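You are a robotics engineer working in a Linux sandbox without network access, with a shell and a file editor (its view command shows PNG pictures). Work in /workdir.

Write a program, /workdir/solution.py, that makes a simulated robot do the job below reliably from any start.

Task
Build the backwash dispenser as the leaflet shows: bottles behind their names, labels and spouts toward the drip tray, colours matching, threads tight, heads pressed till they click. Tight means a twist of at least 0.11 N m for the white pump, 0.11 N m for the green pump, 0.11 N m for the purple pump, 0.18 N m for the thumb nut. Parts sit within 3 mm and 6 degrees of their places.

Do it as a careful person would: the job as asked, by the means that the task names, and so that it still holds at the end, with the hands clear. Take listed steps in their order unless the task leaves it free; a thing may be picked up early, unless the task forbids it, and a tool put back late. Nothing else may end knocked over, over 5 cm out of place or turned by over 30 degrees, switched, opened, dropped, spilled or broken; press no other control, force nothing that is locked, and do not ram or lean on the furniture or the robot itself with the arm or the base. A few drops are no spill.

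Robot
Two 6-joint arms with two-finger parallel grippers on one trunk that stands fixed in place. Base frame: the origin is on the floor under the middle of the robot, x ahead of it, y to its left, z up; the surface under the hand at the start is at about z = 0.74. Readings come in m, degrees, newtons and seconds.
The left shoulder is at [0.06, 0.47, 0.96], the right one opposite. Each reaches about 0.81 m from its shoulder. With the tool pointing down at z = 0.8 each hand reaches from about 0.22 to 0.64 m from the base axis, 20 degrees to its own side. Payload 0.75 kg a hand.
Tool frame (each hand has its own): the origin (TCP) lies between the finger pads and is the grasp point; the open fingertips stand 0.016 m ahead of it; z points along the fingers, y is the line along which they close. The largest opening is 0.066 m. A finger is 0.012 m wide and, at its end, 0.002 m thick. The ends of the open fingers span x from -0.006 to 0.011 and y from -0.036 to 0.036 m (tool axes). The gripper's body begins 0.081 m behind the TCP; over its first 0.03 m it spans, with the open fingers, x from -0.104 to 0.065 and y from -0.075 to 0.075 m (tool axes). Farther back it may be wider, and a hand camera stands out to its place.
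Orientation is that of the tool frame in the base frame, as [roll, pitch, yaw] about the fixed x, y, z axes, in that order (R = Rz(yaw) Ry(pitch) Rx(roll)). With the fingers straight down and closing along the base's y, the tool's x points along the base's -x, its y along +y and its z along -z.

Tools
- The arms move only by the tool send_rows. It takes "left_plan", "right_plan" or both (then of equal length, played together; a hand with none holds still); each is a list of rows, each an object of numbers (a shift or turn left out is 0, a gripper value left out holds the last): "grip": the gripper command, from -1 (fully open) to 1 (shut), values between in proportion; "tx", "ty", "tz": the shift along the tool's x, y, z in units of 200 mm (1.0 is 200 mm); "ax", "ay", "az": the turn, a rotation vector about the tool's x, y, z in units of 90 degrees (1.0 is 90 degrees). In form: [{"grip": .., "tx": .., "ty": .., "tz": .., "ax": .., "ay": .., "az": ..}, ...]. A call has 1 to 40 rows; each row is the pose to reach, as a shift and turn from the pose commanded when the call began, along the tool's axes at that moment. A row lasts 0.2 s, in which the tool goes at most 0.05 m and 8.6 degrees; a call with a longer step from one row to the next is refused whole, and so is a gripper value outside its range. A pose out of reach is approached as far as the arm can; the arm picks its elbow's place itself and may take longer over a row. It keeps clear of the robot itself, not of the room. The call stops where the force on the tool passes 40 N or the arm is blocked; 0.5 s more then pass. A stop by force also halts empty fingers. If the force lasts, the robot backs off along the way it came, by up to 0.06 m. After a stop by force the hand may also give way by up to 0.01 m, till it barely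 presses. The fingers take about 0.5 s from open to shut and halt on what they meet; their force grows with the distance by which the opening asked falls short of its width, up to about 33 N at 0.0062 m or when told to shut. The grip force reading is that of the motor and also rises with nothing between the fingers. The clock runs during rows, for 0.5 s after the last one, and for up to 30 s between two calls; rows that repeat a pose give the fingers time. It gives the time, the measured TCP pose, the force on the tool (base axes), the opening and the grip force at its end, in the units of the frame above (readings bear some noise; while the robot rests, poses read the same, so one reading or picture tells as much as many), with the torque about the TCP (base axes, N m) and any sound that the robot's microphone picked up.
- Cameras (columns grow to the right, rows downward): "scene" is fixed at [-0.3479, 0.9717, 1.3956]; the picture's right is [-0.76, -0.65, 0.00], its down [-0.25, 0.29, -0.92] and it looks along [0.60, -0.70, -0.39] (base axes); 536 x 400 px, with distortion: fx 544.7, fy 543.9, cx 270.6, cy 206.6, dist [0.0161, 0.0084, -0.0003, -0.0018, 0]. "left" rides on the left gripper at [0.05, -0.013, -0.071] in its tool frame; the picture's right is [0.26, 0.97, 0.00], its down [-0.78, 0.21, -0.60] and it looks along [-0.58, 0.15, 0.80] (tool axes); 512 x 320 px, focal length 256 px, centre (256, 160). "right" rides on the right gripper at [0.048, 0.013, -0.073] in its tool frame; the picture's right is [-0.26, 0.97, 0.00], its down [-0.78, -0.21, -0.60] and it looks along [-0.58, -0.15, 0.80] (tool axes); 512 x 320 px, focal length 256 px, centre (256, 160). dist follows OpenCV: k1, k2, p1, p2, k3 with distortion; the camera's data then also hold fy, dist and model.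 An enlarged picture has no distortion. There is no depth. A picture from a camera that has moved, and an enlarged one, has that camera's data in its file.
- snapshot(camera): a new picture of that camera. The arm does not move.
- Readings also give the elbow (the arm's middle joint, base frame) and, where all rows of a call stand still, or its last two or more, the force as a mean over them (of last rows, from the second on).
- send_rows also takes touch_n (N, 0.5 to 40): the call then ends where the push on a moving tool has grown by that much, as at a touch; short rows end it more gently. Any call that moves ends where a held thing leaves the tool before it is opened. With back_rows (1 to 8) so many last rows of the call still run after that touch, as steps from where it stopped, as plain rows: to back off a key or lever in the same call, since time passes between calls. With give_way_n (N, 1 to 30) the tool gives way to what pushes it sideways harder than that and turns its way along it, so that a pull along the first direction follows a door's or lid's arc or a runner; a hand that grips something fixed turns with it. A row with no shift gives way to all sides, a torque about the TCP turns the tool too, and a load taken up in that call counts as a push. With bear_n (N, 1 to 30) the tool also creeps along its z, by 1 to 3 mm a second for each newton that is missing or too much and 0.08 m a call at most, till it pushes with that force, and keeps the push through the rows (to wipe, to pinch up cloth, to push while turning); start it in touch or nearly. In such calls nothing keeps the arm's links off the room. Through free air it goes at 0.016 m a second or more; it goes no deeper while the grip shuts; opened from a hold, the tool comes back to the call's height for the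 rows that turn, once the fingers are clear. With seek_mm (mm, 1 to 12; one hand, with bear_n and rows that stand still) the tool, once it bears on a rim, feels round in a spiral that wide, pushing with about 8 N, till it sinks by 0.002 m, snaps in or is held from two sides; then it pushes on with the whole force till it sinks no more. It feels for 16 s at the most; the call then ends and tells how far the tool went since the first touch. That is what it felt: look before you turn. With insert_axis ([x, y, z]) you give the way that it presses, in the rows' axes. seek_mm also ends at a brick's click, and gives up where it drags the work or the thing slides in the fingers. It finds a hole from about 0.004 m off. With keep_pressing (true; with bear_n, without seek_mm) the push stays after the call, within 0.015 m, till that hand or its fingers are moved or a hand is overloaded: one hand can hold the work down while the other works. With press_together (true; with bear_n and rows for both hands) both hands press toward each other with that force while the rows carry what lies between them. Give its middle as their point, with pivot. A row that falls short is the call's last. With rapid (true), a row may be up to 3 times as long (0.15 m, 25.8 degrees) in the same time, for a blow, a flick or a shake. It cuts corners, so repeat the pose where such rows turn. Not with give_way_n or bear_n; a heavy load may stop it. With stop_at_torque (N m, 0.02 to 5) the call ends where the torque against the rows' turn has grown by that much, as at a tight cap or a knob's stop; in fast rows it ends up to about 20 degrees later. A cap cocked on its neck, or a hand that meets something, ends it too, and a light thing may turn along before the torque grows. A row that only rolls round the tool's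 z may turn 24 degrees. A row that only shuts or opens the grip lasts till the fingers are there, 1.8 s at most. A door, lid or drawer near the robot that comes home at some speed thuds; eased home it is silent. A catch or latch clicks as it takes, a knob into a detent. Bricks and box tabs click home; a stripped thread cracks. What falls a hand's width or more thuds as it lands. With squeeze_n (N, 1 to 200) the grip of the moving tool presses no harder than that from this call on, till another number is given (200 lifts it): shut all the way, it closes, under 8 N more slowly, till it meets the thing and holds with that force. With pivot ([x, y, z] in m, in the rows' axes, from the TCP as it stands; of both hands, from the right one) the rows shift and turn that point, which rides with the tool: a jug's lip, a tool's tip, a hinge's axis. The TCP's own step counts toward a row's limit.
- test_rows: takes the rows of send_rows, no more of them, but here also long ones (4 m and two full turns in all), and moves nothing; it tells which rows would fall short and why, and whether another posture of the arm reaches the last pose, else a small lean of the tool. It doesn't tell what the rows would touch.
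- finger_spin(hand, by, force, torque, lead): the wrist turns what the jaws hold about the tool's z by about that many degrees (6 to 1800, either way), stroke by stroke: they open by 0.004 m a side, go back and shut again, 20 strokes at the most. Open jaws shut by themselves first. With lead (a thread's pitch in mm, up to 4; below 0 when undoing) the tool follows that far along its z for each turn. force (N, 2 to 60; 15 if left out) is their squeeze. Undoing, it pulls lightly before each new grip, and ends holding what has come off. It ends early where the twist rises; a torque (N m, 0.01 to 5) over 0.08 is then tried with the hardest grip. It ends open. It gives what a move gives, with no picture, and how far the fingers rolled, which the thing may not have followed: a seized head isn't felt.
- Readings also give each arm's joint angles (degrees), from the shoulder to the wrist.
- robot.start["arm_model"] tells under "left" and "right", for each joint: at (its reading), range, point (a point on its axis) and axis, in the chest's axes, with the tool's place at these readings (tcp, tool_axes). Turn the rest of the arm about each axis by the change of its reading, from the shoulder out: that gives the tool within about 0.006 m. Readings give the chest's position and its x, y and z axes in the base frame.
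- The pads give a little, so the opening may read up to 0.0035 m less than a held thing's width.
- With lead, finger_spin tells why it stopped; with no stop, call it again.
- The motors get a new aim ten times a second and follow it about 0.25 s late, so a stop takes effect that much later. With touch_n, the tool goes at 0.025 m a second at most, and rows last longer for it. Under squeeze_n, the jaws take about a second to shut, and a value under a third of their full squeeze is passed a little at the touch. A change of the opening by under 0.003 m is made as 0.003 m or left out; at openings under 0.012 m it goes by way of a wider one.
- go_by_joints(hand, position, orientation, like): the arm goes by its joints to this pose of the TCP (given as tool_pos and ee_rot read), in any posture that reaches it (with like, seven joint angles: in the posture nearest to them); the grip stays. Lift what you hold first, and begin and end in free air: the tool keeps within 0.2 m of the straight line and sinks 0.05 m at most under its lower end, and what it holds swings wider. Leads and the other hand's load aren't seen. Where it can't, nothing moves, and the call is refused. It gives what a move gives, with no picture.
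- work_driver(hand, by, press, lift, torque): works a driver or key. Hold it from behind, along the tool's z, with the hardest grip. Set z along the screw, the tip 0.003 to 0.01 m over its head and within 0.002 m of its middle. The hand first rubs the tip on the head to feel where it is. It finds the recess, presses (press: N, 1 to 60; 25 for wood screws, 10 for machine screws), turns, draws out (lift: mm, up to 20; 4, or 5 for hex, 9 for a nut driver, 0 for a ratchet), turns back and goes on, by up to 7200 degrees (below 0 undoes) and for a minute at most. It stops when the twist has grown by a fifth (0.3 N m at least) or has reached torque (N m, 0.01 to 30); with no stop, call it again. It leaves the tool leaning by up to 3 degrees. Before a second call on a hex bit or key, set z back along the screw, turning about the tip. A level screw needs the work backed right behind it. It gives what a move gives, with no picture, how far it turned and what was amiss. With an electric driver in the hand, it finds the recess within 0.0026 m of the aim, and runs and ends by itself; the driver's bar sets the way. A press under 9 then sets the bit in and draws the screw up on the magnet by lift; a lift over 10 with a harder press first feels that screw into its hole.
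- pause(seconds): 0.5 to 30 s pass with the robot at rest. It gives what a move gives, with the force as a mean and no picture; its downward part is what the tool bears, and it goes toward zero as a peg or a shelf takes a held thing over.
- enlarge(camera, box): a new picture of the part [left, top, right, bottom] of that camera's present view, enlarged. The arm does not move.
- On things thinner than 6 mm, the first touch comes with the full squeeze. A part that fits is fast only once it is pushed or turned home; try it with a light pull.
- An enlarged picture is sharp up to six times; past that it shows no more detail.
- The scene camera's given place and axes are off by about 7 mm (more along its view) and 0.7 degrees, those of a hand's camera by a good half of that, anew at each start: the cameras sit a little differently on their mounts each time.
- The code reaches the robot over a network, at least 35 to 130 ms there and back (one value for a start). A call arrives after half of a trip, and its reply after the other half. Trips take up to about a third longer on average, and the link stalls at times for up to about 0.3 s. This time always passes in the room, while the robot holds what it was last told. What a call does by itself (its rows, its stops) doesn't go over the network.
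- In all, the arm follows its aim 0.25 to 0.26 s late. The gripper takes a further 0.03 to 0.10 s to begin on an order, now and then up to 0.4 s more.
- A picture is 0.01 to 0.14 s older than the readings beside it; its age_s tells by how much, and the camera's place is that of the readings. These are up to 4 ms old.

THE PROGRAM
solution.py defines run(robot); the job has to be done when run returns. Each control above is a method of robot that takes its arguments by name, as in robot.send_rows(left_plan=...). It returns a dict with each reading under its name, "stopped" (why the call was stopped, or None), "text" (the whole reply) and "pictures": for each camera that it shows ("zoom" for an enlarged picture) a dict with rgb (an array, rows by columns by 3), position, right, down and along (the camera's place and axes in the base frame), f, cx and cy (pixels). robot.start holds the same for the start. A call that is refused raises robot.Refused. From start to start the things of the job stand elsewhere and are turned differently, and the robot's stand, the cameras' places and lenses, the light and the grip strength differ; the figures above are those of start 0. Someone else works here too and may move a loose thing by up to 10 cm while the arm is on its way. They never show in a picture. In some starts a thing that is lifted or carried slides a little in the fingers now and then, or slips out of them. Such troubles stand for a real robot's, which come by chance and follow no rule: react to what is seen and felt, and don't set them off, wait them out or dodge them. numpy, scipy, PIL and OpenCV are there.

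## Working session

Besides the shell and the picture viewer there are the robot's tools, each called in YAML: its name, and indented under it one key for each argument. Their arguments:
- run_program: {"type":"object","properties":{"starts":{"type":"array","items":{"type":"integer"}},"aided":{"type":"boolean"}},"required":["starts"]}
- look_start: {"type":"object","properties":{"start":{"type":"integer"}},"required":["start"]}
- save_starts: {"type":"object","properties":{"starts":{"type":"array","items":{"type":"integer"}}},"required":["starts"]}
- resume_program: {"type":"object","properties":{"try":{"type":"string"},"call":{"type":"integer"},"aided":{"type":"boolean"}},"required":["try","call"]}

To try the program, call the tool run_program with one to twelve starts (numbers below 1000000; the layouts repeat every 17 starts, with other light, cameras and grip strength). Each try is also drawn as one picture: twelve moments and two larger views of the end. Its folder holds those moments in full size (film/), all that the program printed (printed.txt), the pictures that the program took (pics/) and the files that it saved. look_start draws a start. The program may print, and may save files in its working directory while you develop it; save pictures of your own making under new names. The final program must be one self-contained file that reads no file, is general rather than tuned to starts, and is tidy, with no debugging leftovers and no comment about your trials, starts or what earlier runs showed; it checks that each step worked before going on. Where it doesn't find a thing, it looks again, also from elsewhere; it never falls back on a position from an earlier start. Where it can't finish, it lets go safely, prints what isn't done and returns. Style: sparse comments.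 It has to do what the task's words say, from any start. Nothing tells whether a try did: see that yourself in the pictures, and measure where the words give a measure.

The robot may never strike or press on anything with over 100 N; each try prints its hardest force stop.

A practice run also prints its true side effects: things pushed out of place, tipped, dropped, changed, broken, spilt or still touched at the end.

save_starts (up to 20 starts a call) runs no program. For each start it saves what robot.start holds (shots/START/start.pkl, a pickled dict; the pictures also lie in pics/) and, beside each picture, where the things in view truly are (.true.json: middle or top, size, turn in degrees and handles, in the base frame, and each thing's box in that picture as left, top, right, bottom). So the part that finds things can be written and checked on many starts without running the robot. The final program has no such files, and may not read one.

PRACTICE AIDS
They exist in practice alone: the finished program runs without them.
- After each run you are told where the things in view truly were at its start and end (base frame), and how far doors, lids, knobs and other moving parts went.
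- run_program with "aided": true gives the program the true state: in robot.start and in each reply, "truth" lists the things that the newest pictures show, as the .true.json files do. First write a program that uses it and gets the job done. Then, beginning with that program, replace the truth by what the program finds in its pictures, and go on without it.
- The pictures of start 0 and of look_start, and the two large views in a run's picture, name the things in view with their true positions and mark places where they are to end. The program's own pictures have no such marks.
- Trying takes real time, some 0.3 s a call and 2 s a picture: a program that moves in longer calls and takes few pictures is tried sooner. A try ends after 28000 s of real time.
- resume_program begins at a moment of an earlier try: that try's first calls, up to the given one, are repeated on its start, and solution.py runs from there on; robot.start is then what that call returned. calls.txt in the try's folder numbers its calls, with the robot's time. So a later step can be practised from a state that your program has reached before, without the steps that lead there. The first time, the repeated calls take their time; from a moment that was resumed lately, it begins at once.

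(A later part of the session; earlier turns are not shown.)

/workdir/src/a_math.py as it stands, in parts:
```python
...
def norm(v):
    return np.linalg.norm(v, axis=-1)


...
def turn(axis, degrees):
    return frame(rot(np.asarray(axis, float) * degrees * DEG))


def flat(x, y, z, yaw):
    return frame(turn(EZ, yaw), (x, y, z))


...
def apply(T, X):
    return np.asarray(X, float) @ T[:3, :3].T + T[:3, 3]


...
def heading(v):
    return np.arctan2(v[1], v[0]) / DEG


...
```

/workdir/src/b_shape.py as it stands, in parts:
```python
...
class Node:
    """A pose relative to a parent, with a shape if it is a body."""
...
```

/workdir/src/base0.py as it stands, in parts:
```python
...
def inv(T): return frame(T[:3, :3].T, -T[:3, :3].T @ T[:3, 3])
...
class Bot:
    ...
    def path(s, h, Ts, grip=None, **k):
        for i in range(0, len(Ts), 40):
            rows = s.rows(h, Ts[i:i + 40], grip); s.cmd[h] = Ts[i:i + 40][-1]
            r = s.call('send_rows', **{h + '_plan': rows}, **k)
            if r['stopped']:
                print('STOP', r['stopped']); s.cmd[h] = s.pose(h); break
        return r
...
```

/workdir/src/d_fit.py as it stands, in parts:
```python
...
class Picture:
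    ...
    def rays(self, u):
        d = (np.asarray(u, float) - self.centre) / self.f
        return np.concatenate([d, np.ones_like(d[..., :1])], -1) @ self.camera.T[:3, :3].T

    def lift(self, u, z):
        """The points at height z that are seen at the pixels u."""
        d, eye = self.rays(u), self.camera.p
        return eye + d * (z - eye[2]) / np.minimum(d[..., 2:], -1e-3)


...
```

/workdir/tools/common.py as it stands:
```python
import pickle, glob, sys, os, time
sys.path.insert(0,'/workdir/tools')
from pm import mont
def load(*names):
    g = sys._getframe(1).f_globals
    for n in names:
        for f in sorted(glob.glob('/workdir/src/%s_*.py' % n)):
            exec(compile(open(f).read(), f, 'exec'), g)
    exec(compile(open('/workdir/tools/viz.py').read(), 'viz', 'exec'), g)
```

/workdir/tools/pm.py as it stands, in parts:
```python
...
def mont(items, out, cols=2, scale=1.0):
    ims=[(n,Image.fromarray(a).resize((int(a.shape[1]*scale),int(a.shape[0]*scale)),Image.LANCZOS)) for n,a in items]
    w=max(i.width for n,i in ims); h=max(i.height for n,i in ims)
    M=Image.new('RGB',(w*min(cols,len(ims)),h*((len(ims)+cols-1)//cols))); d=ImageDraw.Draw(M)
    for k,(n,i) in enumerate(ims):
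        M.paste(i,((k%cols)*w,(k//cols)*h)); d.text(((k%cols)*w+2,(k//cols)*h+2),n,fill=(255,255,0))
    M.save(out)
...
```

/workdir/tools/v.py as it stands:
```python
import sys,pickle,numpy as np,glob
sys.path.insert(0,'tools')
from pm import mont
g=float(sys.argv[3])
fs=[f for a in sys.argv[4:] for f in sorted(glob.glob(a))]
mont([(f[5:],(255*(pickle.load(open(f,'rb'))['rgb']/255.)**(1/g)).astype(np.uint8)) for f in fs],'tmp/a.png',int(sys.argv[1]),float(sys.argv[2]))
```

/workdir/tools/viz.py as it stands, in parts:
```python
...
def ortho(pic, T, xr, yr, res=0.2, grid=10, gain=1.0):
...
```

```bash
cd /workdir && cat tools/viz.py tools/pm.py tools/plot.py tools/vdata.py tools/lay.py; cat exp/e3.py; ls runs/006_start0 | head -80; python - <<'E'
import json,glob
for f in glob.glob('shots/0/pics/*.true.json'):
    print(f); d=json.load(open(f))
    for t in d['things']: print(t)
    break
E
```

```text
np.set_printoptions(precision=2, suppress=True, linewidth=170)
def cam_of(p): return frame(Rotation.from_matrix(np.c_[p['right'], p['down'], p['along']]).as_matrix(), p['position'])
def draw(pic, bodies, others=(), k=2, gain=1.0):
    im = cv2.resize((255*(pic.rgb/255.)**(1/gain)).astype(np.uint8), None, fx=k, fy=k, interpolation=cv2.INTER_CUBIC)
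    for b in bodies:
        t = Track(pic, b, list(others) + list(bodies), 1.5)
        if not len(t.local): continue
        hit = t.match(0.35)[4] > 0.25
        for u, h in zip(t.u, hit):
            cv2.circle(im, tuple(int(round(v)) for v in ((u + .5) * k - .5) * 16), 14, (0, 255, 0) if h else (255, 0, 0), -1, cv2.LINE_AA, 4)
    return im
def ortho(pic, T, xr, yr, res=0.2, grid=10, gain=1.0):
    xs = np.arange(xr[0], xr[1], res); ys = np.arange(yr[1], yr[0], -res)
    X = np.stack([*np.meshgrid(xs, ys), np.zeros((len(ys), len(xs)))], -1) * MM
    im = sample((255*(pic.rgb/255.)**(1/gain)).astype(np.uint8), pic.project(apply(T, X)))
    for x in range(int(np.ceil(xr[0] / grid)) * grid, int(xr[1]), grid):
        for y in range(int(np.ceil(yr[0] / grid)) * grid, int(yr[1]), grid):
            cv2.drawMarker(im, (round((x - xr[0]) / res), round((yr[1] - y) / res)), (255, 0, 0) if x and y else (0, 255, 255), cv2.MARKER_CROSS, 4)
        cv2.putText(im, str(x), (round((x - xr[0]) / res) - 8, im.shape[0] - 3), 0, 0.3, (0, 0, 255))
    for y in range(int(np.ceil(yr[0] / grid)) * grid, int(yr[1]), grid):
        cv2.putText(im, str(y), (0, round((yr[1] - y) / res) + 3), 0, 0.3, (0, 0, 255))
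    return im
import sys, pickle, numpy as np
from PIL import Image, ImageDraw
def mont(items, out, cols=2, scale=1.0):
    ims=[(n,Image.fromarray(a).resize((int(a.shape[1]*scale),int(a.shape[0]*scale)),Image.LANCZOS)) for n,a in items]
    w=max(i.width for n,i in ims); h=max(i.height for n,i in ims)
    M=Image.new('RGB',(w*min(cols,len(ims)),h*((len(ims)+cols-1)//cols))); d=ImageDraw.Draw(M)
    for k,(n,i) in enumerate(ims):
        M.paste(i,((k%cols)*w,(k//cols)*h)); d.text(((k%cols)*w+2,(k//cols)*h+2),n,fill=(255,255,0))
    M.save(out)
if __name__=='__main__':
    mont([(f[-34:],pickle.load(open(f,'rb'))['rgb']) for f in sys.argv[4:]],sys.argv[1],int(sys.argv[2]),float(sys.argv[3]))
import numpy as np, cv2
def plot(panels, out='tmp/a.png', w=600, h=150, cols=2):
    ims=[]
    for name,ys in panels:
        im=np.full((h,w,3),255,np.uint8); lo=min(np.min(y) for y in ys); hi=max(np.max(y) for y in ys)+1e-9
        for y,c in zip(ys,[(200,0,0),(0,0,220),(0,150,0),(0,0,0),(0,160,200),(200,0,200)]):
            P=np.c_[np.linspace(5,w-5,len(y)),h-5-(np.array(y)-lo)/(hi-lo)*(h-20)].astype(np.int32); cv2.polylines(im,[P],False,c,1,cv2.LINE_AA)
            for p in P: cv2.circle(im,tuple(map(int,p)),1,c,-1)
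        cv2.putText(im,'%s [%.2f %.2f]'%(name,lo,hi),(3,11),0,0.4,(0,0,0)); cv2.rectangle(im,(0,0),(w-1,h-1),(180,)*3); ims.append(im)
    while len(ims)%cols: ims.append(ims[0]*0)
    cv2.imwrite(out,np.vstack([np.hstack(ims[i:i+cols]) for i in range(0,len(ims),cols)]))
exec(open('/workdir/tools/shapefit.py').read()); exec(open('/workdir/tools/pmodels.py').read())
def fingers(g):
    s=Shape()
    for k in (1,-1):
        s.hull([(x,k*(g/2+t),17) for x in(-5,13) for t in(-4,6)]+[(x,k*(g/2+t),-50) for x in(-34,34) for t in(2,34)])
    return s.done()
VIEWS=pickle.load(open('/workdir/tools/views.pkl','rb'))
import json, glob, numpy as np, pickle
from PIL import Image, ImageDraw
W,H=560,300
M=Image.new('RGB',(W*3,H*6),'white'); d=ImageDraw.Draw(M)
S=430
col={'white':'gray','green':'green','purple':'purple','thumb':'orange','shampoo':'gray','conditioner':'green','toner':'purple'}
for s in range(17):
    T={}
    for c in ['scene','left','right']:
        for t in json.load(open(f'shots/{s}/pics/000_{c}.true.json'))['things']:
            T[(t['name'],tuple(t['centre']))]=t
    ox,oy=(s%3)*W,(s//3)*H
    P=lambda p:(ox+W/2-p[1]*S, oy+H-(p[0]-0.17)*S)
    d.rectangle([ox,oy,ox+W,oy+H],outline='black'); d.text((ox+4,oy+4),f'{s} n={len(T)}',fill='red')
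    for sh in (0.47,-0.47):
        for r in (0.6,):
            c=P((0.06,sh)); pts=[P((0.06+r*np.cos(a),sh+r*np.sin(a))) for a in np.linspace(-1.4,1.4,50)]
            pts=[p for p in pts if ox<p[0]<ox+W and oy<p[1]<oy+H]
            d.line(pts,fill=(200,200,255))
    for k,t in T.items():
        c=np.array(t['centre'][:2]); a=np.radians(t['yaw']); u=np.array([np.cos(a),np.sin(a)]); v=np.array([-u[1],u[0]])
        cc=col.get(t['name'].split()[0],'black')
        sx,sy,sz=t['size']
        if t['name'].endswith(' pump'):
            d.line([P(c-u*.07),P(c+u*.07)],fill=cc,width=3); p=P(c+u*0.04); d.ellipse([p[0]-7,p[1]-7,p[0]+7,p[1]+7],fill=cc); d.text(P(c),str(t['tilt']),fill='red')
        else:
            d.polygon([P(c+u*sx/2*i+v*sy/2*j) for i,j in((1,1),(1,-1),(-1,-1),(-1,1))],outline=cc)
            d.line([P(c),P(c-v*sy/2)],fill=cc)
    st=pickle.load(open(f'shots/{s}/start.pkl','rb'))
    print(s,np.round(st['pictures']['scene']['position'],2),st['pictures']['scene']['rgb'].shape,round(st['pictures']['scene']['f']),st['pictures']['left']['rgb'].shape,round(st['pictures']['left']['f']),round(st['pictures']['right']['f']),st['chest position'],st['arm_model']['left']['point'][1],st['left_tool_pos'],st['right_tool_pos'],[t['foot_top_z'] for t in T.values() if 'stand' in t['name']], [t['size'] for t in T.values() if 'stand' in t['name']])
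M.save('tmp/a.png')
print(st.keys(), {k:v for k,v in st['pictures']['left'].items() if k!='rgb'})
def run(robot):
    import sys; sys.stdout = open('out.txt', 'w', buffering=1)
    t0 = time.time(); print('t0', t0 % 10000)
    b = Bot(robot)
    park = {'left': tool([0.25, 0.58, 1.1]), 'right': tool([0.25, -0.58, 1.1])}
    for h in SH: jmove(b, h, park[h])
    for h, s in (('left', 1), ('right', -1)):
        jmove(b, h, tool([0.5, 0.52 * s, 1.1], 0, 65))
        for g in (-1, -0.2, 0.6):
            b.grip(h, g); b.pic(h, tag='fing' + h[0]); b.pic(h, [128, 50, 384, 210], tag='fingz' + h[0])
        b.grip(h, -1)
        for i, (p, az, tilt, roll) in enumerate([([0.3, 0.5, 1.08], 0, 0, -15), ([0.3, 0.27, 1.08], 0, 0, -15), ([0.3, 0.05, 1.06], 0, 0, -15), ([0.42, 0.15, 1.0], 40, 10, 0),
                ([0.5, 0.25, 1.02], 20, 15, 70), ([0.62, 0.2, 1.08], 25, 40, 160), ([0.68, 0.42, 1.08], 5, 40, 160), ([0.45, 0.42, 1.05], 5, 20, 160)]):
            if jmove(b, h, tool(np.array(p) * [1, s, 1], -az * s, tilt, roll * s)):
                b.pic(h, tag='v%s%d' % (h[0], i)); b.pic(h, [128, 0, 384, 160], tag='v%s%dz' % (h[0], i)); b.pic(h, [128, 120, 384, 280], tag='v%s%dy' % (h[0], i))
        jmove(b, h, park[h])
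    b.pic('scene', tag='scene')
    b.save(); print('t', time.time() - t0)
calls.txt
film
film.png
log.pkl
out.txt
p0005_fingl.pkl
p0006_fingzl.pkl
p0008_fingl.pkl
p0009_fingzl.pkl
p0011_fingl.pkl
p0012_fingzl.pkl
p0015_vl0.pkl
p0016_vl0z.pkl
p0017_vl0y.pkl
p0019_vl1.pkl
p0020_vl1z.pkl
p0021_vl1y.pkl
p0023_vl2.pkl
p0024_vl2z.pkl
p0025_vl2y.pkl
p0027_vl3.pkl
p0028_vl3z.pkl
p0029_vl3y.pkl
p0031_vl4.pkl
p0032_vl4z.pkl
p0033_vl4y.pkl
p0035_vl5.pkl
p0036_vl5z.pkl
p0037_vl5y.pkl
p0039_vl6.pkl
p0040_vl6z.pkl
p0041_vl6y.pkl
p0043_vl7.pkl
p0044_vl7z.pkl
p0045_vl7y.pkl
p0049_fingr.pkl
p0050_fingzr.pkl
p0052_fingr.pkl
p0053_fingzr.pkl
p0055_fingr.pkl
p0056_fingzr.pkl
p0059_vr0.pkl
p0060_vr0z.pkl
p0061_vr0y.pkl
p0063_vr1.pkl
p0064_vr1z.pkl
p0065_vr1y.pkl
p0067_vr2.pkl
p0068_vr2z.pkl
p0069_vr2y.pkl
p0071_vr3.pkl
p0072_vr3z.pkl
p0073_vr3y.pkl
p0075_vr4.pkl
p0076_vr4z.pkl
p0077_vr4y.pkl
p0079_vr5.pkl
p0080_vr5z.pkl
p0081_vr5y.pkl
p0083_vr6.pkl
p0084_vr6z.pkl
p0085_vr6y.pkl
p0087_vr7.pkl
p0088_vr7z.pkl
p0089_vr7y.pkl
p0091_scene.pkl
pics
printed.txt
solution.py
shots/0/pics/000_scene.true.json
{'name': 'shampoo refill bottle', 'centre': [0.527, 0.346, 0.802], 'size': [0.052, 0.052, 0.124], 'yaw': -87.0, 'tilt': 0, 'foot_top_z': [0.74, 0.864], 'box': [130, 250, 166, 311]}
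{'name': 'conditioner refill bottle', 'centre': [0.449, 0.448, 0.802], 'size': [0.052, 0.052, 0.124], 'yaw': 71.0, 'tilt': 0, 'foot_top_z': [0.74, 0.864], 'box': [113, 280, 150, 347]}
{'name': 'toner refill bottle', 'centre': [0.583, 0.26, 0.802], 'size': [0.052, 0.052, 0.124], 'yaw': -82.0, 'tilt': 0, 'foot_top_z': [0.74, 0.864], 'box': [146, 230, 178, 286]}
{'name': 'locking bar', 'centre': [0.669, 0.354, 0.758], 'size': [0.288, 0.042, 0.008], 'yaw': -84.0, 'tilt': 0, 'foot_top_z': [0.754, 0.762], 'box': [48, 253, 140, 308]}
{'name': 'drip tray', 'centre': [0.426, -0.145, 0.749], 'size': [0.21, 0.046, 0.018], 'yaw': -87.0, 'tilt': 0, 'foot_top_z': [0.74, 0.758], 'box': [301, 222, 345, 257]}
{'name': 'drip grid', 'centre': [0.395, 0.218, 0.755], 'size': [0.202, 0.038, 0.03], 'yaw': -103.0, 'tilt': 0, 'foot_top_z': [0.74, 0.77], 'box': [190, 281, 256, 319]}
{'name': 'white pump', 'centre': [0.452, -0.434, 0.755], 'size': [0.034, 0.034, 0.139], 'yaw': 64.0, 'tilt': 88, 'foot_top_z': [0.735, 0.775], 'box': [345, 196, 384, 209]}
{'name': 'white pump head', 'centre': [0.572, -0.353, 0.749], 'size': [0.026, 0.059, 0.019], 'yaw': -44.0, 'tilt': 0, 'foot_top_z': [0.74, 0.759], 'box': [310, 200, 329, 208]}
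{'name': 'green pump', 'centre': [0.472, -0.069, 0.759], 'size': [0.034, 0.034, 0.139], 'yaw': 120.0, 'tilt': 93, 'foot_top_z': [0.736, 0.782], 'box': [261, 234, 313, 247]}
{'name': 'green pump head', 'centre': [0.665, -0.503, 0.749], 'size': [0.026, 0.059, 0.019], 'yaw': -13.0, 'tilt': 0, 'foot_top_z': [0.74, 0.759], 'box': [315, 181, 329, 189]}
{'name': 'purple pump', 'centre': [0.394, -0.481, 0.755], 'size': [0.034, 0.034, 0.139], 'yaw': 49.0, 'tilt': 88, 'foot_top_z': [0.735, 0.775], 'box': [367, 197, 410, 208]}
{'name': 'purple pump head', 'centre': [0.556, -0.277, 0.749], 'size': [0.026, 0.059, 0.019], 'yaw': -96.0, 'tilt': 0, 'foot_top_z': [0.74, 0.759], 'box': [305, 207, 316, 215]}
{'name': 'thumb nut', 'centre': [0.386, -0.377, 0.748], 'size': [0.027, 0.027, 0.017], 'yaw': -159.0, 'tilt': 0, 'foot_top_z': [0.74, 0.757], 'box': [369, 212, 379, 220]}
{'name': 'thumb nut', 'centre': [0.442, -0.318, 0.748], 'size': [0.027, 0.027, 0.017], 'yaw': -112.0, 'tilt': 0, 'foot_top_z': [0.74, 0.757], 'box': [343, 213, 352, 222]}
{'name': 'pump holder', 'centre': [0.664, -0.303, 0.796], 'size': [0.19, 0.07, 0.113], 'yaw': -87.0, 'tilt': 0, 'foot_top_z': [0.74, 0.853], 'box': [260, 169, 311, 215]}
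{'name': 'dispenser stand', 'centre': [0.593, -0.007, 0.804], 'size': [0.292, 0.152, 0.128], 'yaw': -87.0, 'tilt': 0, 'foot_top_z': [0.74, 0.868], 'box': [180, 182, 274, 268]}
```

View /workdir/start0/pics/000_scene.png

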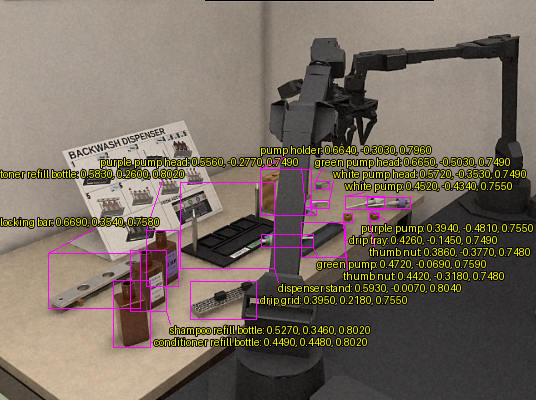

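```bash
cd /workdir && python tools/v.py 4 0.8 1 'runs/006_start6/p*_v??.pkl'
```

```text
(no output)
```

View /workdir/tmp/a.png

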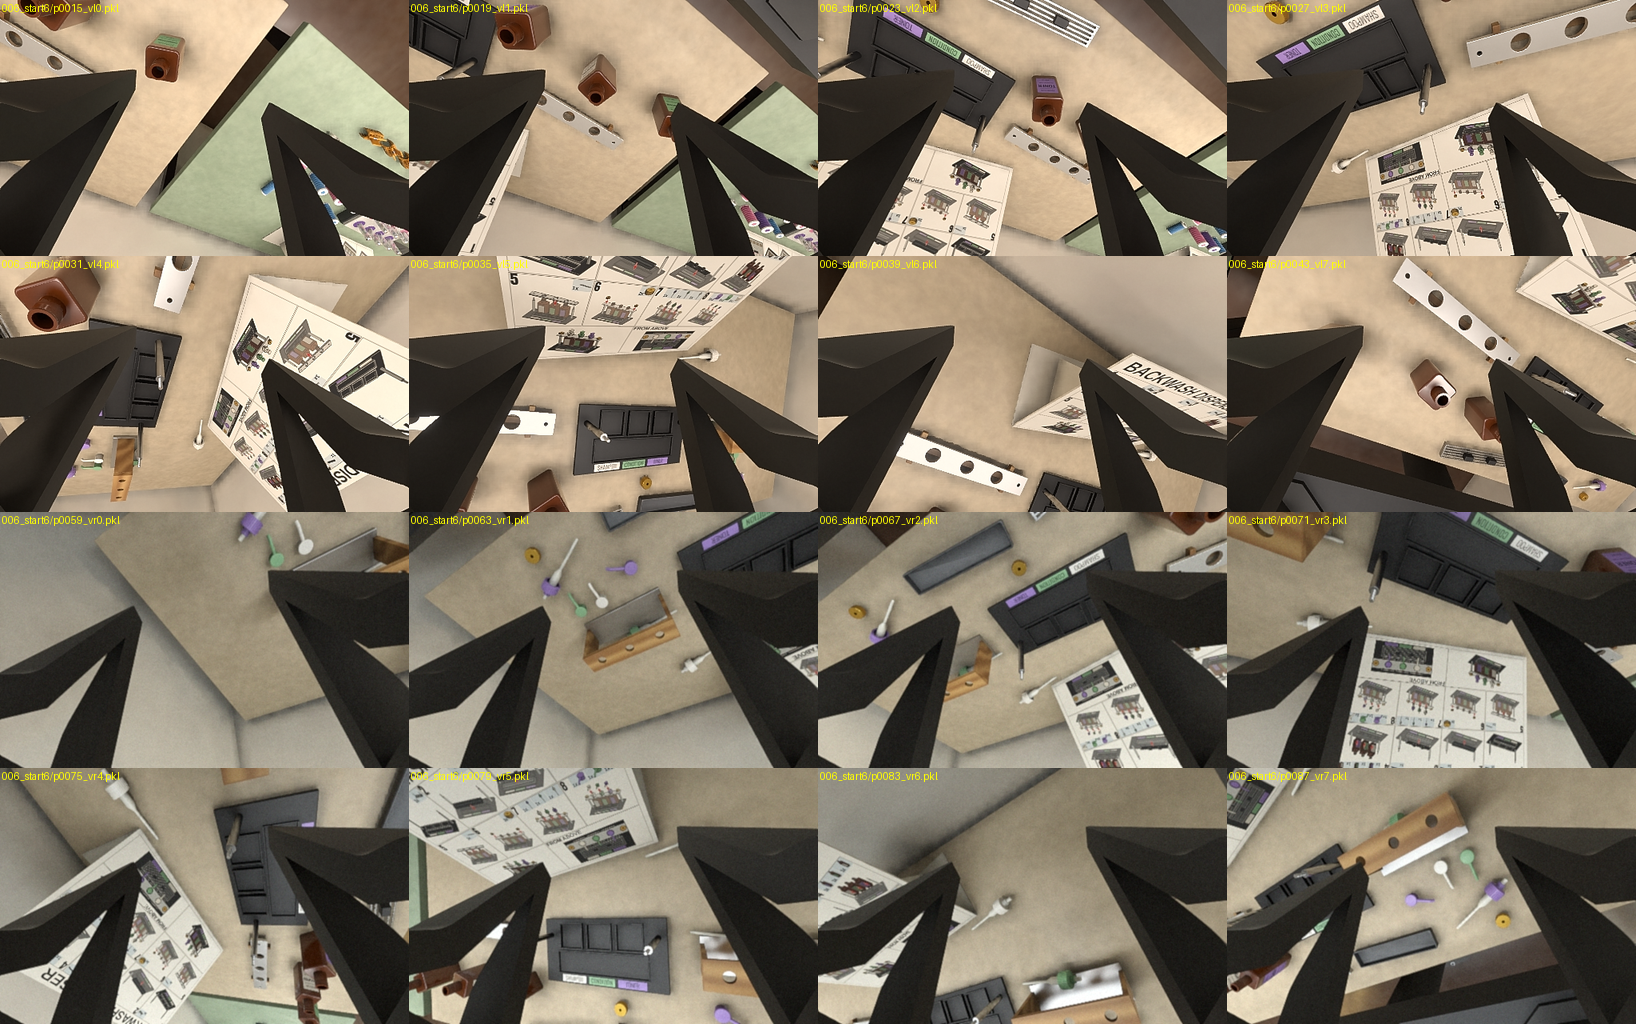

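```bash
cd /workdir && ls tmp; cat tmp/m2.py; cat tmp/m3.py | head -50; python - <<'E'
import pickle,numpy as np
for n in range(17):
    s=pickle.load(open(f'shots/{n}/start.pkl','rb')); print(n,s['left_tool_pos'],s['left_joint angles'],s['right_tool_pos'],[ (round(s['pictures'][c]['f'],1),round(s['pictures'][c]['cx'],1),s['pictures'][c].get('dist')) for c in('left','right')])
print(s.keys())
v=pickle.load(open('tools/views.pkl','rb')); print(len(v),{k:(x if k in('dir','files','score') else type(x)) for k,x in v[-1].items()})
E
```

```text
a.png
b.png
c.png
m1.py
m10.py
m2.py
m3.py
m4.py
m5.py
m6.py
m7.py
m8.py
m9.py
o1.png
o2.png
o4.png
import sys; sys.path.insert(0,'tools')
from common import *; load('a','b','d'); exec(open('tools/shapefit.py').read())
def finger(s, a1,a2, b1,b2, d0, d1, t0, t1, zt):
    s.hull([(x,d0+t,zt) for x in(a1,a2) for t in(0,t0)]+[(x,d1+t,-40) for x in(b1,b2) for t in(0,t1)])
    s.hull([(x,d1+t,-40) for x in(b1,b2) for t in(0,t1)]+[(x,d1+t,z) for x in(-30,31) for t in(0,t1+3) for z in(-48,-58)])
    s.edge((a1,d0,zt),(a2,d0,zt),(0,-1,1),pol=1,weight=2)
    s.edge((a1,d0,zt),(b1,d1,-40),(-1,-1,0),pol=1)
    s.edge((a2,d0+t0,zt),(b2,d1+t1,-40),(1,1,0),pol=1)
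P=dict(a1=-3,a2=8,b1=-21,b2=23,d0=0,d1=4.8,t0=1.2,t1=16,zt=16)
_o=outline
def outline(pic,body,others=(),*a):
    if not hasattr(pic,'only'): return _o(pic,body,others,*a)
    r=_o(pic,body,pic.only,*a)
    return r if body in pic.only else tuple(x[:0] for x in r)
MIR=np.diag([1.,-1,1,1])
s=PShape(); finger(s,**P); s.done()
jobs=[];out=[]
for d in sorted(glob.glob('runs/006*')):
  for h in ('left','right'):
    hand=Node(np.eye(4)); cam=None; pics=[]
    for f in sorted(glob.glob(d+'/p*_fing%s.pkl'%h[0])+glob.glob(d+'/p*_fingz%s.pkl'%h[0])):
        p=pickle.load(open(f,'rb')); r=p['read']
        if cam is None:
            cam=Node(inv(frame(Rotation.from_euler('xyz',r[h+'_ee_rot'],degrees=True).as_matrix(),r[h+'_tool_pos']))@cam_of(p)); HC=cam.rel.copy()
        pics.append((Picture(p,cam),r[h+'_finger_gap']))
    A=Node(np.eye(4),None,s); B=Node(MIR,None,s)
    pp=[]
    for p,g in pics:
        import copy
        for body,sg in((A,1),(B,-1)):
            q=copy.copy(p); q.camera=Node(np.eye(4),cam); q.off=(g,sg); pp.append(q)
    # coarse
    p,g=pics[0]; u=Shape()
    for T in (shift(y=g/2),shift(y=-g/2)@MIR):
        u.hulls+=[apply(T,x) for x in s.hulls]; E=s.edges.copy(); E[:,:3]=apply(T,E[:,:3]); E[:,3:6]=E[:,3:6]@T[:3,:3].T; E[:,6:9]=E[:,6:9]@T[:3,:3].T; u.rows.append(E)
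    U=Node(np.eye(4),None,u.done()); c=search(p,U,[shift(z=z*MM) for z in(-6,-3,0,3,6)],12,on_table=False); cam.rel=inv(c[0][1])@cam.rel
    for r in (8,5,3): Fit([p],[U],{cam:spread(3,.4)},reach=r,priors={cam:HC})
    al=[]
    for i in (0,2,4):
        g=pics[i][1]; bs=[Node(shift(y=g/2),None,s),Node(shift(y=-g/2)@MIR,None,s)]; al+=bs
        for k in(i,i+1): pics[k][0].only=bs
    jobs.append(([p for p,g in pics],al,{cam:spread(2.5,.3)},{cam:HC},[],al))
shapefit(finger,P,[],jobs,(5,4,3,3,2,2,1.5,1.5),sig=4)
D=np.array([np.r_[(c.rel[:3,3]-T[:3,3])*1000,rvec(c.rel[:3,:3]@T[:3,:3].T)/DEG] for jj in jobs for c,T in jj[3].items()]); print(D.mean(0),D.std(0)); print(D[:6])
mont([('',draw(p,p.only,k=1)) for j in jobs[:2] for p in j[0][::2]],'tmp/a.png',3)
import sys; sys.path.insert(0,'tools')
from common import *; load('a','b','d'); exec(open('tools/shapefit.py').read()); exec(open('tools/pmodels.py').read())
import re
SH={k:make(k) for k in PAR}
def fingers(g):
    s=Shape()
    for k in (1,-1):
        s.hull([(x,k*(g/2+t),17) for x in(-5,13) for t in(-4,6)]+[(x,k*(g/2+t),-50) for x in(-34,34) for t in(2,34)])
    return s.done()
def read_pose(r,h): return frame(Rotation.from_euler('xyz',r[h+'_ee_rot'],degrees=True).as_matrix(),r[h+'_tool_pos'])
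def coarse(pic,bodies,pivot,span=8,step=1.0):
    X=[];K=[];W=[]
    for b in bodies:
        local,n,pol,w,_=outline(pic,b,bodies,10,-30)
        k=np.round(np.arctan2(n[:,1],n[:,0])*8/np.pi).astype(int); K+=list(np.where(pol==0,16+k%8,(k+8*(pol<0))%16)); X+=list(apply(b.T,local)); W+=list(w)
    if len(X)<40: return None
    X=np.array(X);K=np.array(K);W=np.array(W); M=edge_maps(pic,4); best=(-1,None)
    g=np.arange(-span,span+.1,step); V=np.array(list(itertools.product(g,g,g))); R=Rotation.from_rotvec(V*DEG).as_matrix()
    C=pic.camera.T; sc=[]
    for i in range(0,len(R),500):
        Y=(X-pivot)@R[i:i+500]+pivot
        u=np.round((pic.project(Y)+.5)/4-.5).astype(int); ok=(u>=0).all(2)&(u[...,0]<M.shape[2])&(u[...,1]<M.shape[1]); u[~ok]=0
        sc+=list(np.where(ok,M[K,u[...,1],u[...,0]],0.12)@W)
    return about(pivot,frame(R[np.argmax(sc)]))@C
out=[]
for d in sorted(glob.glob('runs/00[56]_*')):
    fs=sorted(glob.glob(d+'/p0*.pkl')); groups={}; truth={}
    for f in fs:
        p=pickle.load(open(f,'rb'))
        for t in p['truth'] or []:
            if kind_of(t['name']): truth.setdefault((t['name'],round(t['centre'][0],2) if 'nut' in t['name'] else 0,round(t['centre'][1],2) if 'nut' in t['name'] else 0),t)
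        if p['tag'].startswith(('fing','hand','scene')): continue
        groups.setdefault(tuple(np.round(p['position'],2)),[]).append((f,p))
    B=[(t,Node(true_pose(t),None,SH[kind_of(t['name'])])) for t in truth.values() if kind_of(t['name'])!='pump']; bodies=[b for t,b in B]
    rec=dict(dir=d,truth=list(truth.values()),views=[]); line=[]
    for g in groups.values():
        p=g[0][1]; C0=cam_of(p); cam=Node(C0); pics=[Picture(q,cam) for f,q in g]; others=[]; H=None
        if p['cam']!='scene':
            H=read_pose(p['read'],p['cam']); C=coarse(pics[0],bodies,H[:3,3])
            if C is None: continue
            cam.rel=C; others=[Node(inv(C0)@H,cam,fingers(66))]
            for r in (14,10,6): Fit(pics[:1],bodies,{cam:spread(10,5)},others,r,{cam:C0})
        else:
            for r in (25,16,10): Fit(pics,bodies,{cam:spread(10,1)},others,r,{cam:C0})
        F=Fit(pics,bodies,{cam:spread(10,5)},others,4,{cam:C0})
        sc=sum(F.found.values())/(1+sum(F.seen.values()))
        rec['views'].append(dict(files=[f for f,q in g],C0=C0,C=cam.rel,H=H,cam=p['cam'],score=sc,read=p['read'],seen=sum(F.seen.values()))); line.append('%s:%.2f'%(p['tag'][:8],sc))
    print(d,' '.join(line),flush=True); out.append(rec)
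pickle.dump(out,open('tools/views.pkl','wb'))
0 [0.2876, 0.0313, 1.0708] [62.6, 33.1, 0.0, 39.1, 0.1, 109.2, 62.3] [0.3629, -0.2065, 1.0188] [(255.9, 256.0, None), (255.9, 256.0, None)]
1 [0.3278, 0.1316, 1.0153] [51.6, 15.3, 0.0, 78.3, 0.1, 87.7, 51.3] [0.3802, -0.1711, 0.9732] [(255.9, 256.0, None), (255.9, 256.0, None)]
2 [0.3921, 0.1408, 0.9523] [44.7, 24.3, 0.0, 76.6, 0.0, 80.5, 44.5] [0.3649, -0.2031, 1.0443] [(255.9, 256.0, None), (255.9, 256.0, None)]
3 [0.2819, 0.0669, 1.0486] [61.2, 21.7, 0.0, 62.2, 0.0, 97.4, 60.9] [0.3873, -0.2567, 1.0641] [(255.9, 256.0, None), (255.9, 256.0, None)]
4 [0.3392, 0.0985, 1.0107] [53.1, 22.5, 0.0, 68.2, 0.0, 90.7, 52.7] [0.4021, -0.2567, 0.9813] [(255.9, 256.0, None), (255.9, 256.0, None)]
5 [0.2719, 0.1, 1.0665] [60.2, 14.5, 0.0, 69.7, 0.0, 97.2, 59.9] [0.3225, -0.1423, 1.0146] [(255.9, 256.0, None), (255.9, 256.0, None)]
6 [0.3467, 0.0636, 0.9964] [54.8, 30.2, 0.0, 58.5, 0.0, 92.7, 54.4] [0.3561, -0.2175, 1.0023] [(255.9, 256.0, None), (255.9, 256.0, None)]
7 [0.3354, 0.1119, 1.0164] [52.5, 19.5, 0.0, 71.7, 0.0, 90.1, 52.2] [0.3077, -0.1737, 1.064] [(255.9, 256.0, None), (255.9, 256.0, None)]
8 [0.3216, 0.1477, 1.0631] [50.9, 11.9, 0.0, 74.0, 0.0, 95.5, 50.6] [0.3299, -0.1249, 1.0417] [(255.9, 256.0, None), (255.9, 256.0, None)]
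9 [0.3296, 0.1287, 0.9877] [51.7, 16.6, 0.0, 81.7, 0.1, 83.1, 51.4] [0.3496, -0.2288, 1.0388] [(255.9, 256.0, None), (255.9, 256.0, None)]
10 [0.3224, 0.1465, 1.0079] [51.0, 12.4, 0.0, 83.8, 0.1, 85.1, 50.8] [0.3298, -0.1269, 1.0313] [(255.9, 256.0, None), (255.9, 256.0, None)]
11 [0.3509, 0.0278, 0.9507] [56.6, 38.9, 0.0, 52.1, 0.1, 90.5, 56.3] [0.3684, -0.2466, 0.9893] [(255.9, 256.0, None), (255.9, 256.0, None)]
12 [0.3253, 0.1376, 0.9899] [51.4, 14.6, 0.0, 84.1, 0.0, 82.5, 51.0] [0.374, -0.1847, 1.011] [(255.9, 256.0, None), (255.9, 256.0, None)]
13 [0.2763, 0.0855, 1.0578] [60.6, 17.5, 0.0, 66.9, 0.0, 96.9, 60.3] [0.2635, -0.119, 1.0657] [(255.9, 256.0, None), (255.9, 256.0, None)]
14 [0.337, 0.1058, 0.9952] [52.7, 21.0, 0.0, 73.5, 0.1, 86.8, 52.4] [0.4065, -0.229, 0.9847] [(255.9, 256.0, None), (255.9, 256.0, None)]
15 [0.2855, 0.0429, 1.0363] [62.2, 27.2, 0.0, 55.7, 0.0, 98.5, 61.8] [0.3101, -0.1689, 1.049] [(255.9, 256.0, None), (255.9, 256.0, None)]
16 [0.2787, 0.0779, 1.0583] [60.9, 19.3, 0.0, 64.0, 0.0, 98.0, 60.6] [0.3193, -0.1508, 1.0262] [(255.9, 256.0, None), (255.9, 256.0, None)]
dict_keys(['stopped', 'text', 'clock', 'left_tool_pos', 'left_ee_rot', 'left_contact_force', 'left_wrist_torque', 'left_finger_gap', 'left_grasp_force', 'left_joint angles', 'left_elbow', 'right_tool_pos', 'right_ee_rot', 'right_contact_force', 'right_wrist_torque', 'right_finger_gap', 'right_grasp_force', 'right_joint angles', 'right_elbow', 'chest position', 'chest axes', 'pictures', 'arm_model'])
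11 {'dir': 'runs/006_start7', 'truth': <class 'list'>, 'views': <class 'list'>}
```

```bash
cd /workdir && python tools/v.py 3 1.0 1.2 'runs/006_start6/p*_scene.pkl' 'runs/006_start6/p*_vl[46].pkl' 'runs/006_start12/p*_scene.pkl' 'runs/006_start12/p*_vl[46].pkl'; cat tools/shapefit.py
```

```text
class PShape(Shape):
    counts = None
    def __init__(s, counts=None):
        super().__init__(); s.given = None if counts is None else list(counts); s.counts = []
    def count(s, length):
        n = s.given.pop(0) if s.given is not None else super().count(length)
        s.counts.append(n); return n
    def done(s):
        super().done(); s.edges[:, 13] = np.arange(len(s.edges)); return s
def shapefit(build, P, fixed, jobs, rounds=(3, 2, 1.5, 1.5), sig=1.5):
    """jobs: (pics, bodies, free, priors, others, mine)"""
    keys = [k for k in P if k not in fixed]; P0 = dict(P)
    for reach in rounds:
        s = PShape(); build(s, **P); s.done()
        D = []
        for k in keys:
            t = PShape(s.counts); build(t, **{**P, k: P[k] + 0.01}); E = np.vstack(t.rows)
            D.append(np.c_[E[:, :3] - s.edges[:, :3], np.abs(E[:, 9]) - np.abs(s.edges[:, 9])] / 0.01)
        D = np.array(D); HH = np.eye(len(keys)) / sig ** 2; bb = np.array([P0[k] - P[k] for k in keys]) / sig ** 2; sc = []
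        for pics, bodies, free, priors, others, mine in jobs:
            for b in mine: b.shape = s
            F = Fit(pics, bodies, free, others, reach, priors); n = 6 * len(free)
            sc += [F.score(b) for b in mine if F.seen.get(b, 0) > 3]
            H = np.zeros((n + len(keys),) * 2); b = np.zeros(n + len(keys))
            for i, node in enumerate(free):
                H[6*i:6*i+6, 6*i:6*i+6] = np.linalg.inv(free[node]); b[6*i:6*i+6] = H[6*i:6*i+6, 6*i:6*i+6] @ twist(inv(node.rel) @ priors[node])
            for pic in pics:
              for body in bodies:
                t = Track(pic, body, list(others) + list(bodies), reach)
                if not len(t.local): continue
                blur = max(0.25, (reach - 1) / 2)
                J, miss, w = t.rows(F.nodes + [t.body], blur); w = w * max(1, blur / 0.4) ** 2
                g = J[:, n:n + 3]; K = np.zeros((len(J), len(keys)))
                if t.body in mine:
                    side = unit(t.local - s.edges[t.curve, :3])
                    K = ((D[:, t.curve, :3] + D[:, t.curve, 3:] * side) * g).sum(2).T
                J = np.c_[J[:, :n], K]; H += J.T @ (J * w[:, None]); b += J.T @ (w * miss)
            G = H[n:, :n] @ np.linalg.inv(H[:n, :n]); HH += H[n:, n:] - G @ H[:n, n:]; bb += b[n:] - G @ b[:n]
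        d = np.linalg.solve(HH, bb)
        for k, v in zip(keys, d): P[k] += v
    sd = np.sqrt(np.diag(np.linalg.inv(HH)))
    print(build.__name__, 'n', len(sc), 'score', np.percentile(sc, [0, 10, 50, 90]), ', '.join('%s=%.2f(%.2f)' % (k, P[k], e) for k, e in zip(keys, sd)))
    return P
```

View /workdir/tmp/a.png

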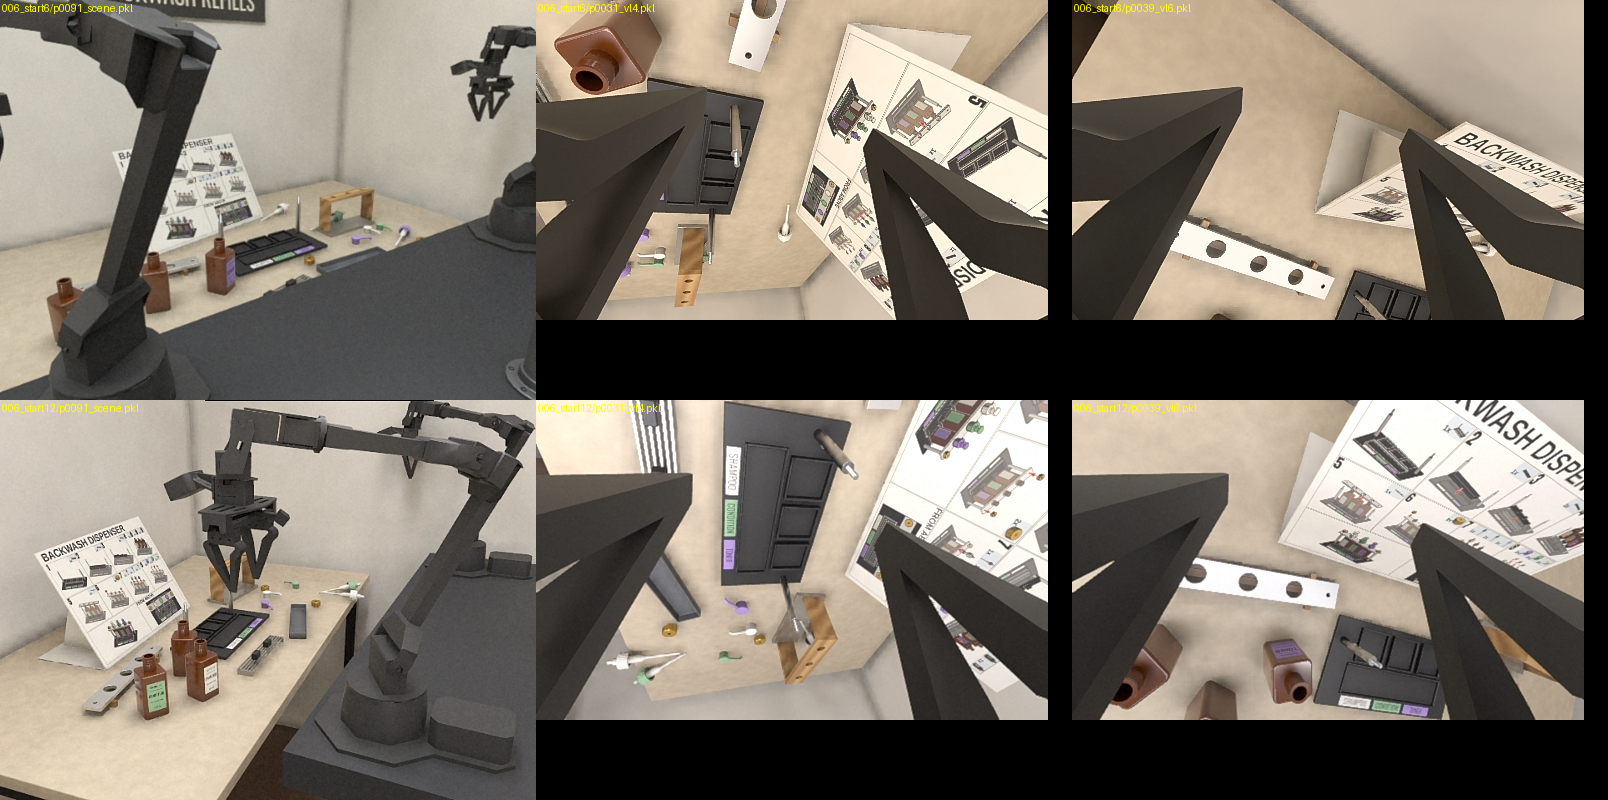

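```bash
cd /workdir && cat > tmp/m11.py <<'E'
import sys; sys.path.insert(0,'tools')
from common import *; load('a','b','c','d')
V=[r for r in pickle.load(open('tools/views.pkl','rb')) if r['dir'].endswith('006_start6')][0]
P={}
for v in V['views']:
    p=pickle.load(open(v['files'][0],'rb')); P[p['tag']]=Picture(p,Node(v['C'])); print(p['tag'],round(v['score'],2),end=' ')
print()
a=P['vl4'].lift(np.array([312.,25]),TABLE); b=P['vl4'].lift(np.array([261.,207]),TABLE); print(a*1000,b*1000,P['vl6'].lift(np.array([245.,212]),TABLE)*1000,P['scene'].lift(np.array([262.,220]),TABLE)*1000,norm(a-b)*1000)
L=flat(*(a+b)/2,heading(a-b)-90); w=norm(a-b)/2
for k,u,s in(('vl6',(394,122),1),('scene',(113,152),1),('scene',(231,133),-1),('vl6',(267,111),1),('vl4',(434,37),1)):
    e=apply(inv(L),P[k].camera.p); d=L[:3,:3].T@P[k].rays(np.array(u,float)); print(k,(e+d*(s*w-e[1])/d[1])*1000)
ims=[]
for k in('vl3','vl5','vr3','vl2'):
    ims.append((k,ortho(P[k],L@turn(EY,-60)@turn(EZ,-90),(-230,230),(-20,330),0.6,50)))
mont(ims,'tmp/a.png',2)
E
python tmp/m11.py
```

```text
vl0 0.83 vl1 0.85 vl2 0.88 vl3 0.87 vl4 0.8 vl5 0.8 vl6 0.92 vl7 0.87 vr0 0.82 vr1 0.86 vr1z 0.88 vr2 0.77 vr3 0.86 vr4 0.62 vr5 0.77 vr6 0.32 vr7 0.77 Traceback (most recent call last):
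  File "/workdir/tmp/m11.py", line 8, in <module>
    a=P['vl4'].lift(np.array([312.,25]),TABLE); b=P['vl4'].lift(np.array([261.,207]),TABLE); print(a*1000,b*1000,P['vl6'].lift(np.array([245.,212]),TABLE)*1000,P['scene'].lift(np.array([262.,220]),TABLE)*1000,norm(a-b)*1000)
                                                                                                                                                                ~^^^^^^^^^
KeyError: 'scene'
```

View /workdir/tmp/a.png

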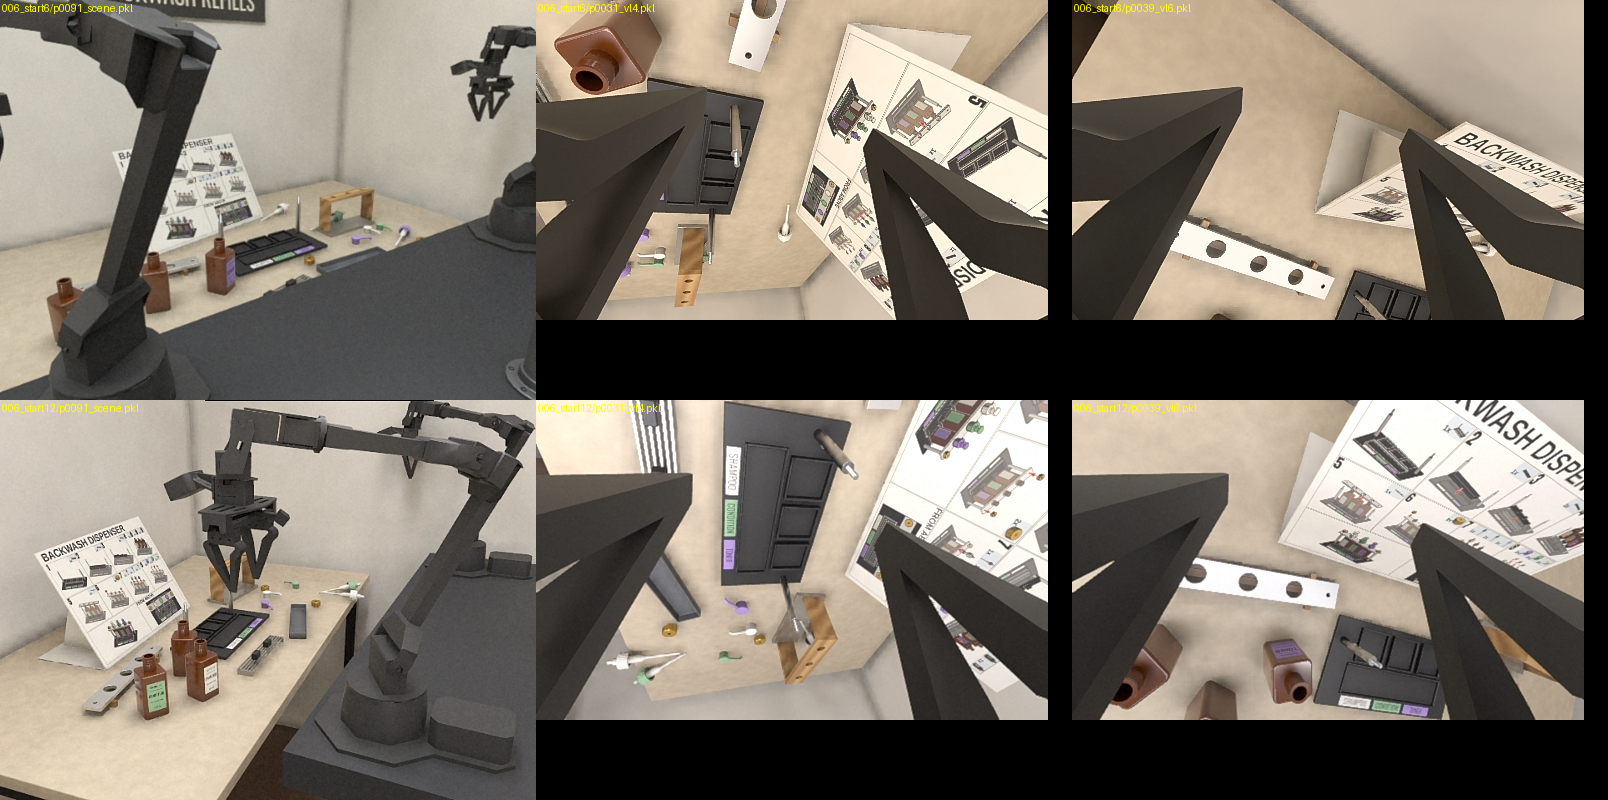

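```bash
cd /workdir && sed -i "s/^print()/p=pickle.load(open('runs\/006_start6\/p0091_scene.pkl','rb')); P['scene']=Picture(p,Node(cam_of(p)))/" tmp/m11.py && sed -i 's/0.6,50/0.8,50/' tmp/m11.py && python tmp/m11.py
```

```text
vl0 0.83 vl1 0.85 vl2 0.88 vl3 0.87 vl4 0.8 vl5 0.8 vl6 0.92 vl7 0.87 vr0 0.82 vr1 0.86 vr1z 0.88 vr2 0.77 vr3 0.86 vr4 0.62 vr5 0.77 vr6 0.32 vr7 0.77 [631.85 242.05 740.  ] [ 713.64 -149.98  740.  ] [630.65 237.12 740.  ] [ 712.5  -138.63  740.  ] 400.467890142045
vl6 [146.92 200.23 268.17]
scene [189.77 200.23 256.11]
scene [ 159.88 -200.23  267.34]
vl6 [187.9  200.23  -2.38]
vl4 [195.52 200.23  -6.28]
```

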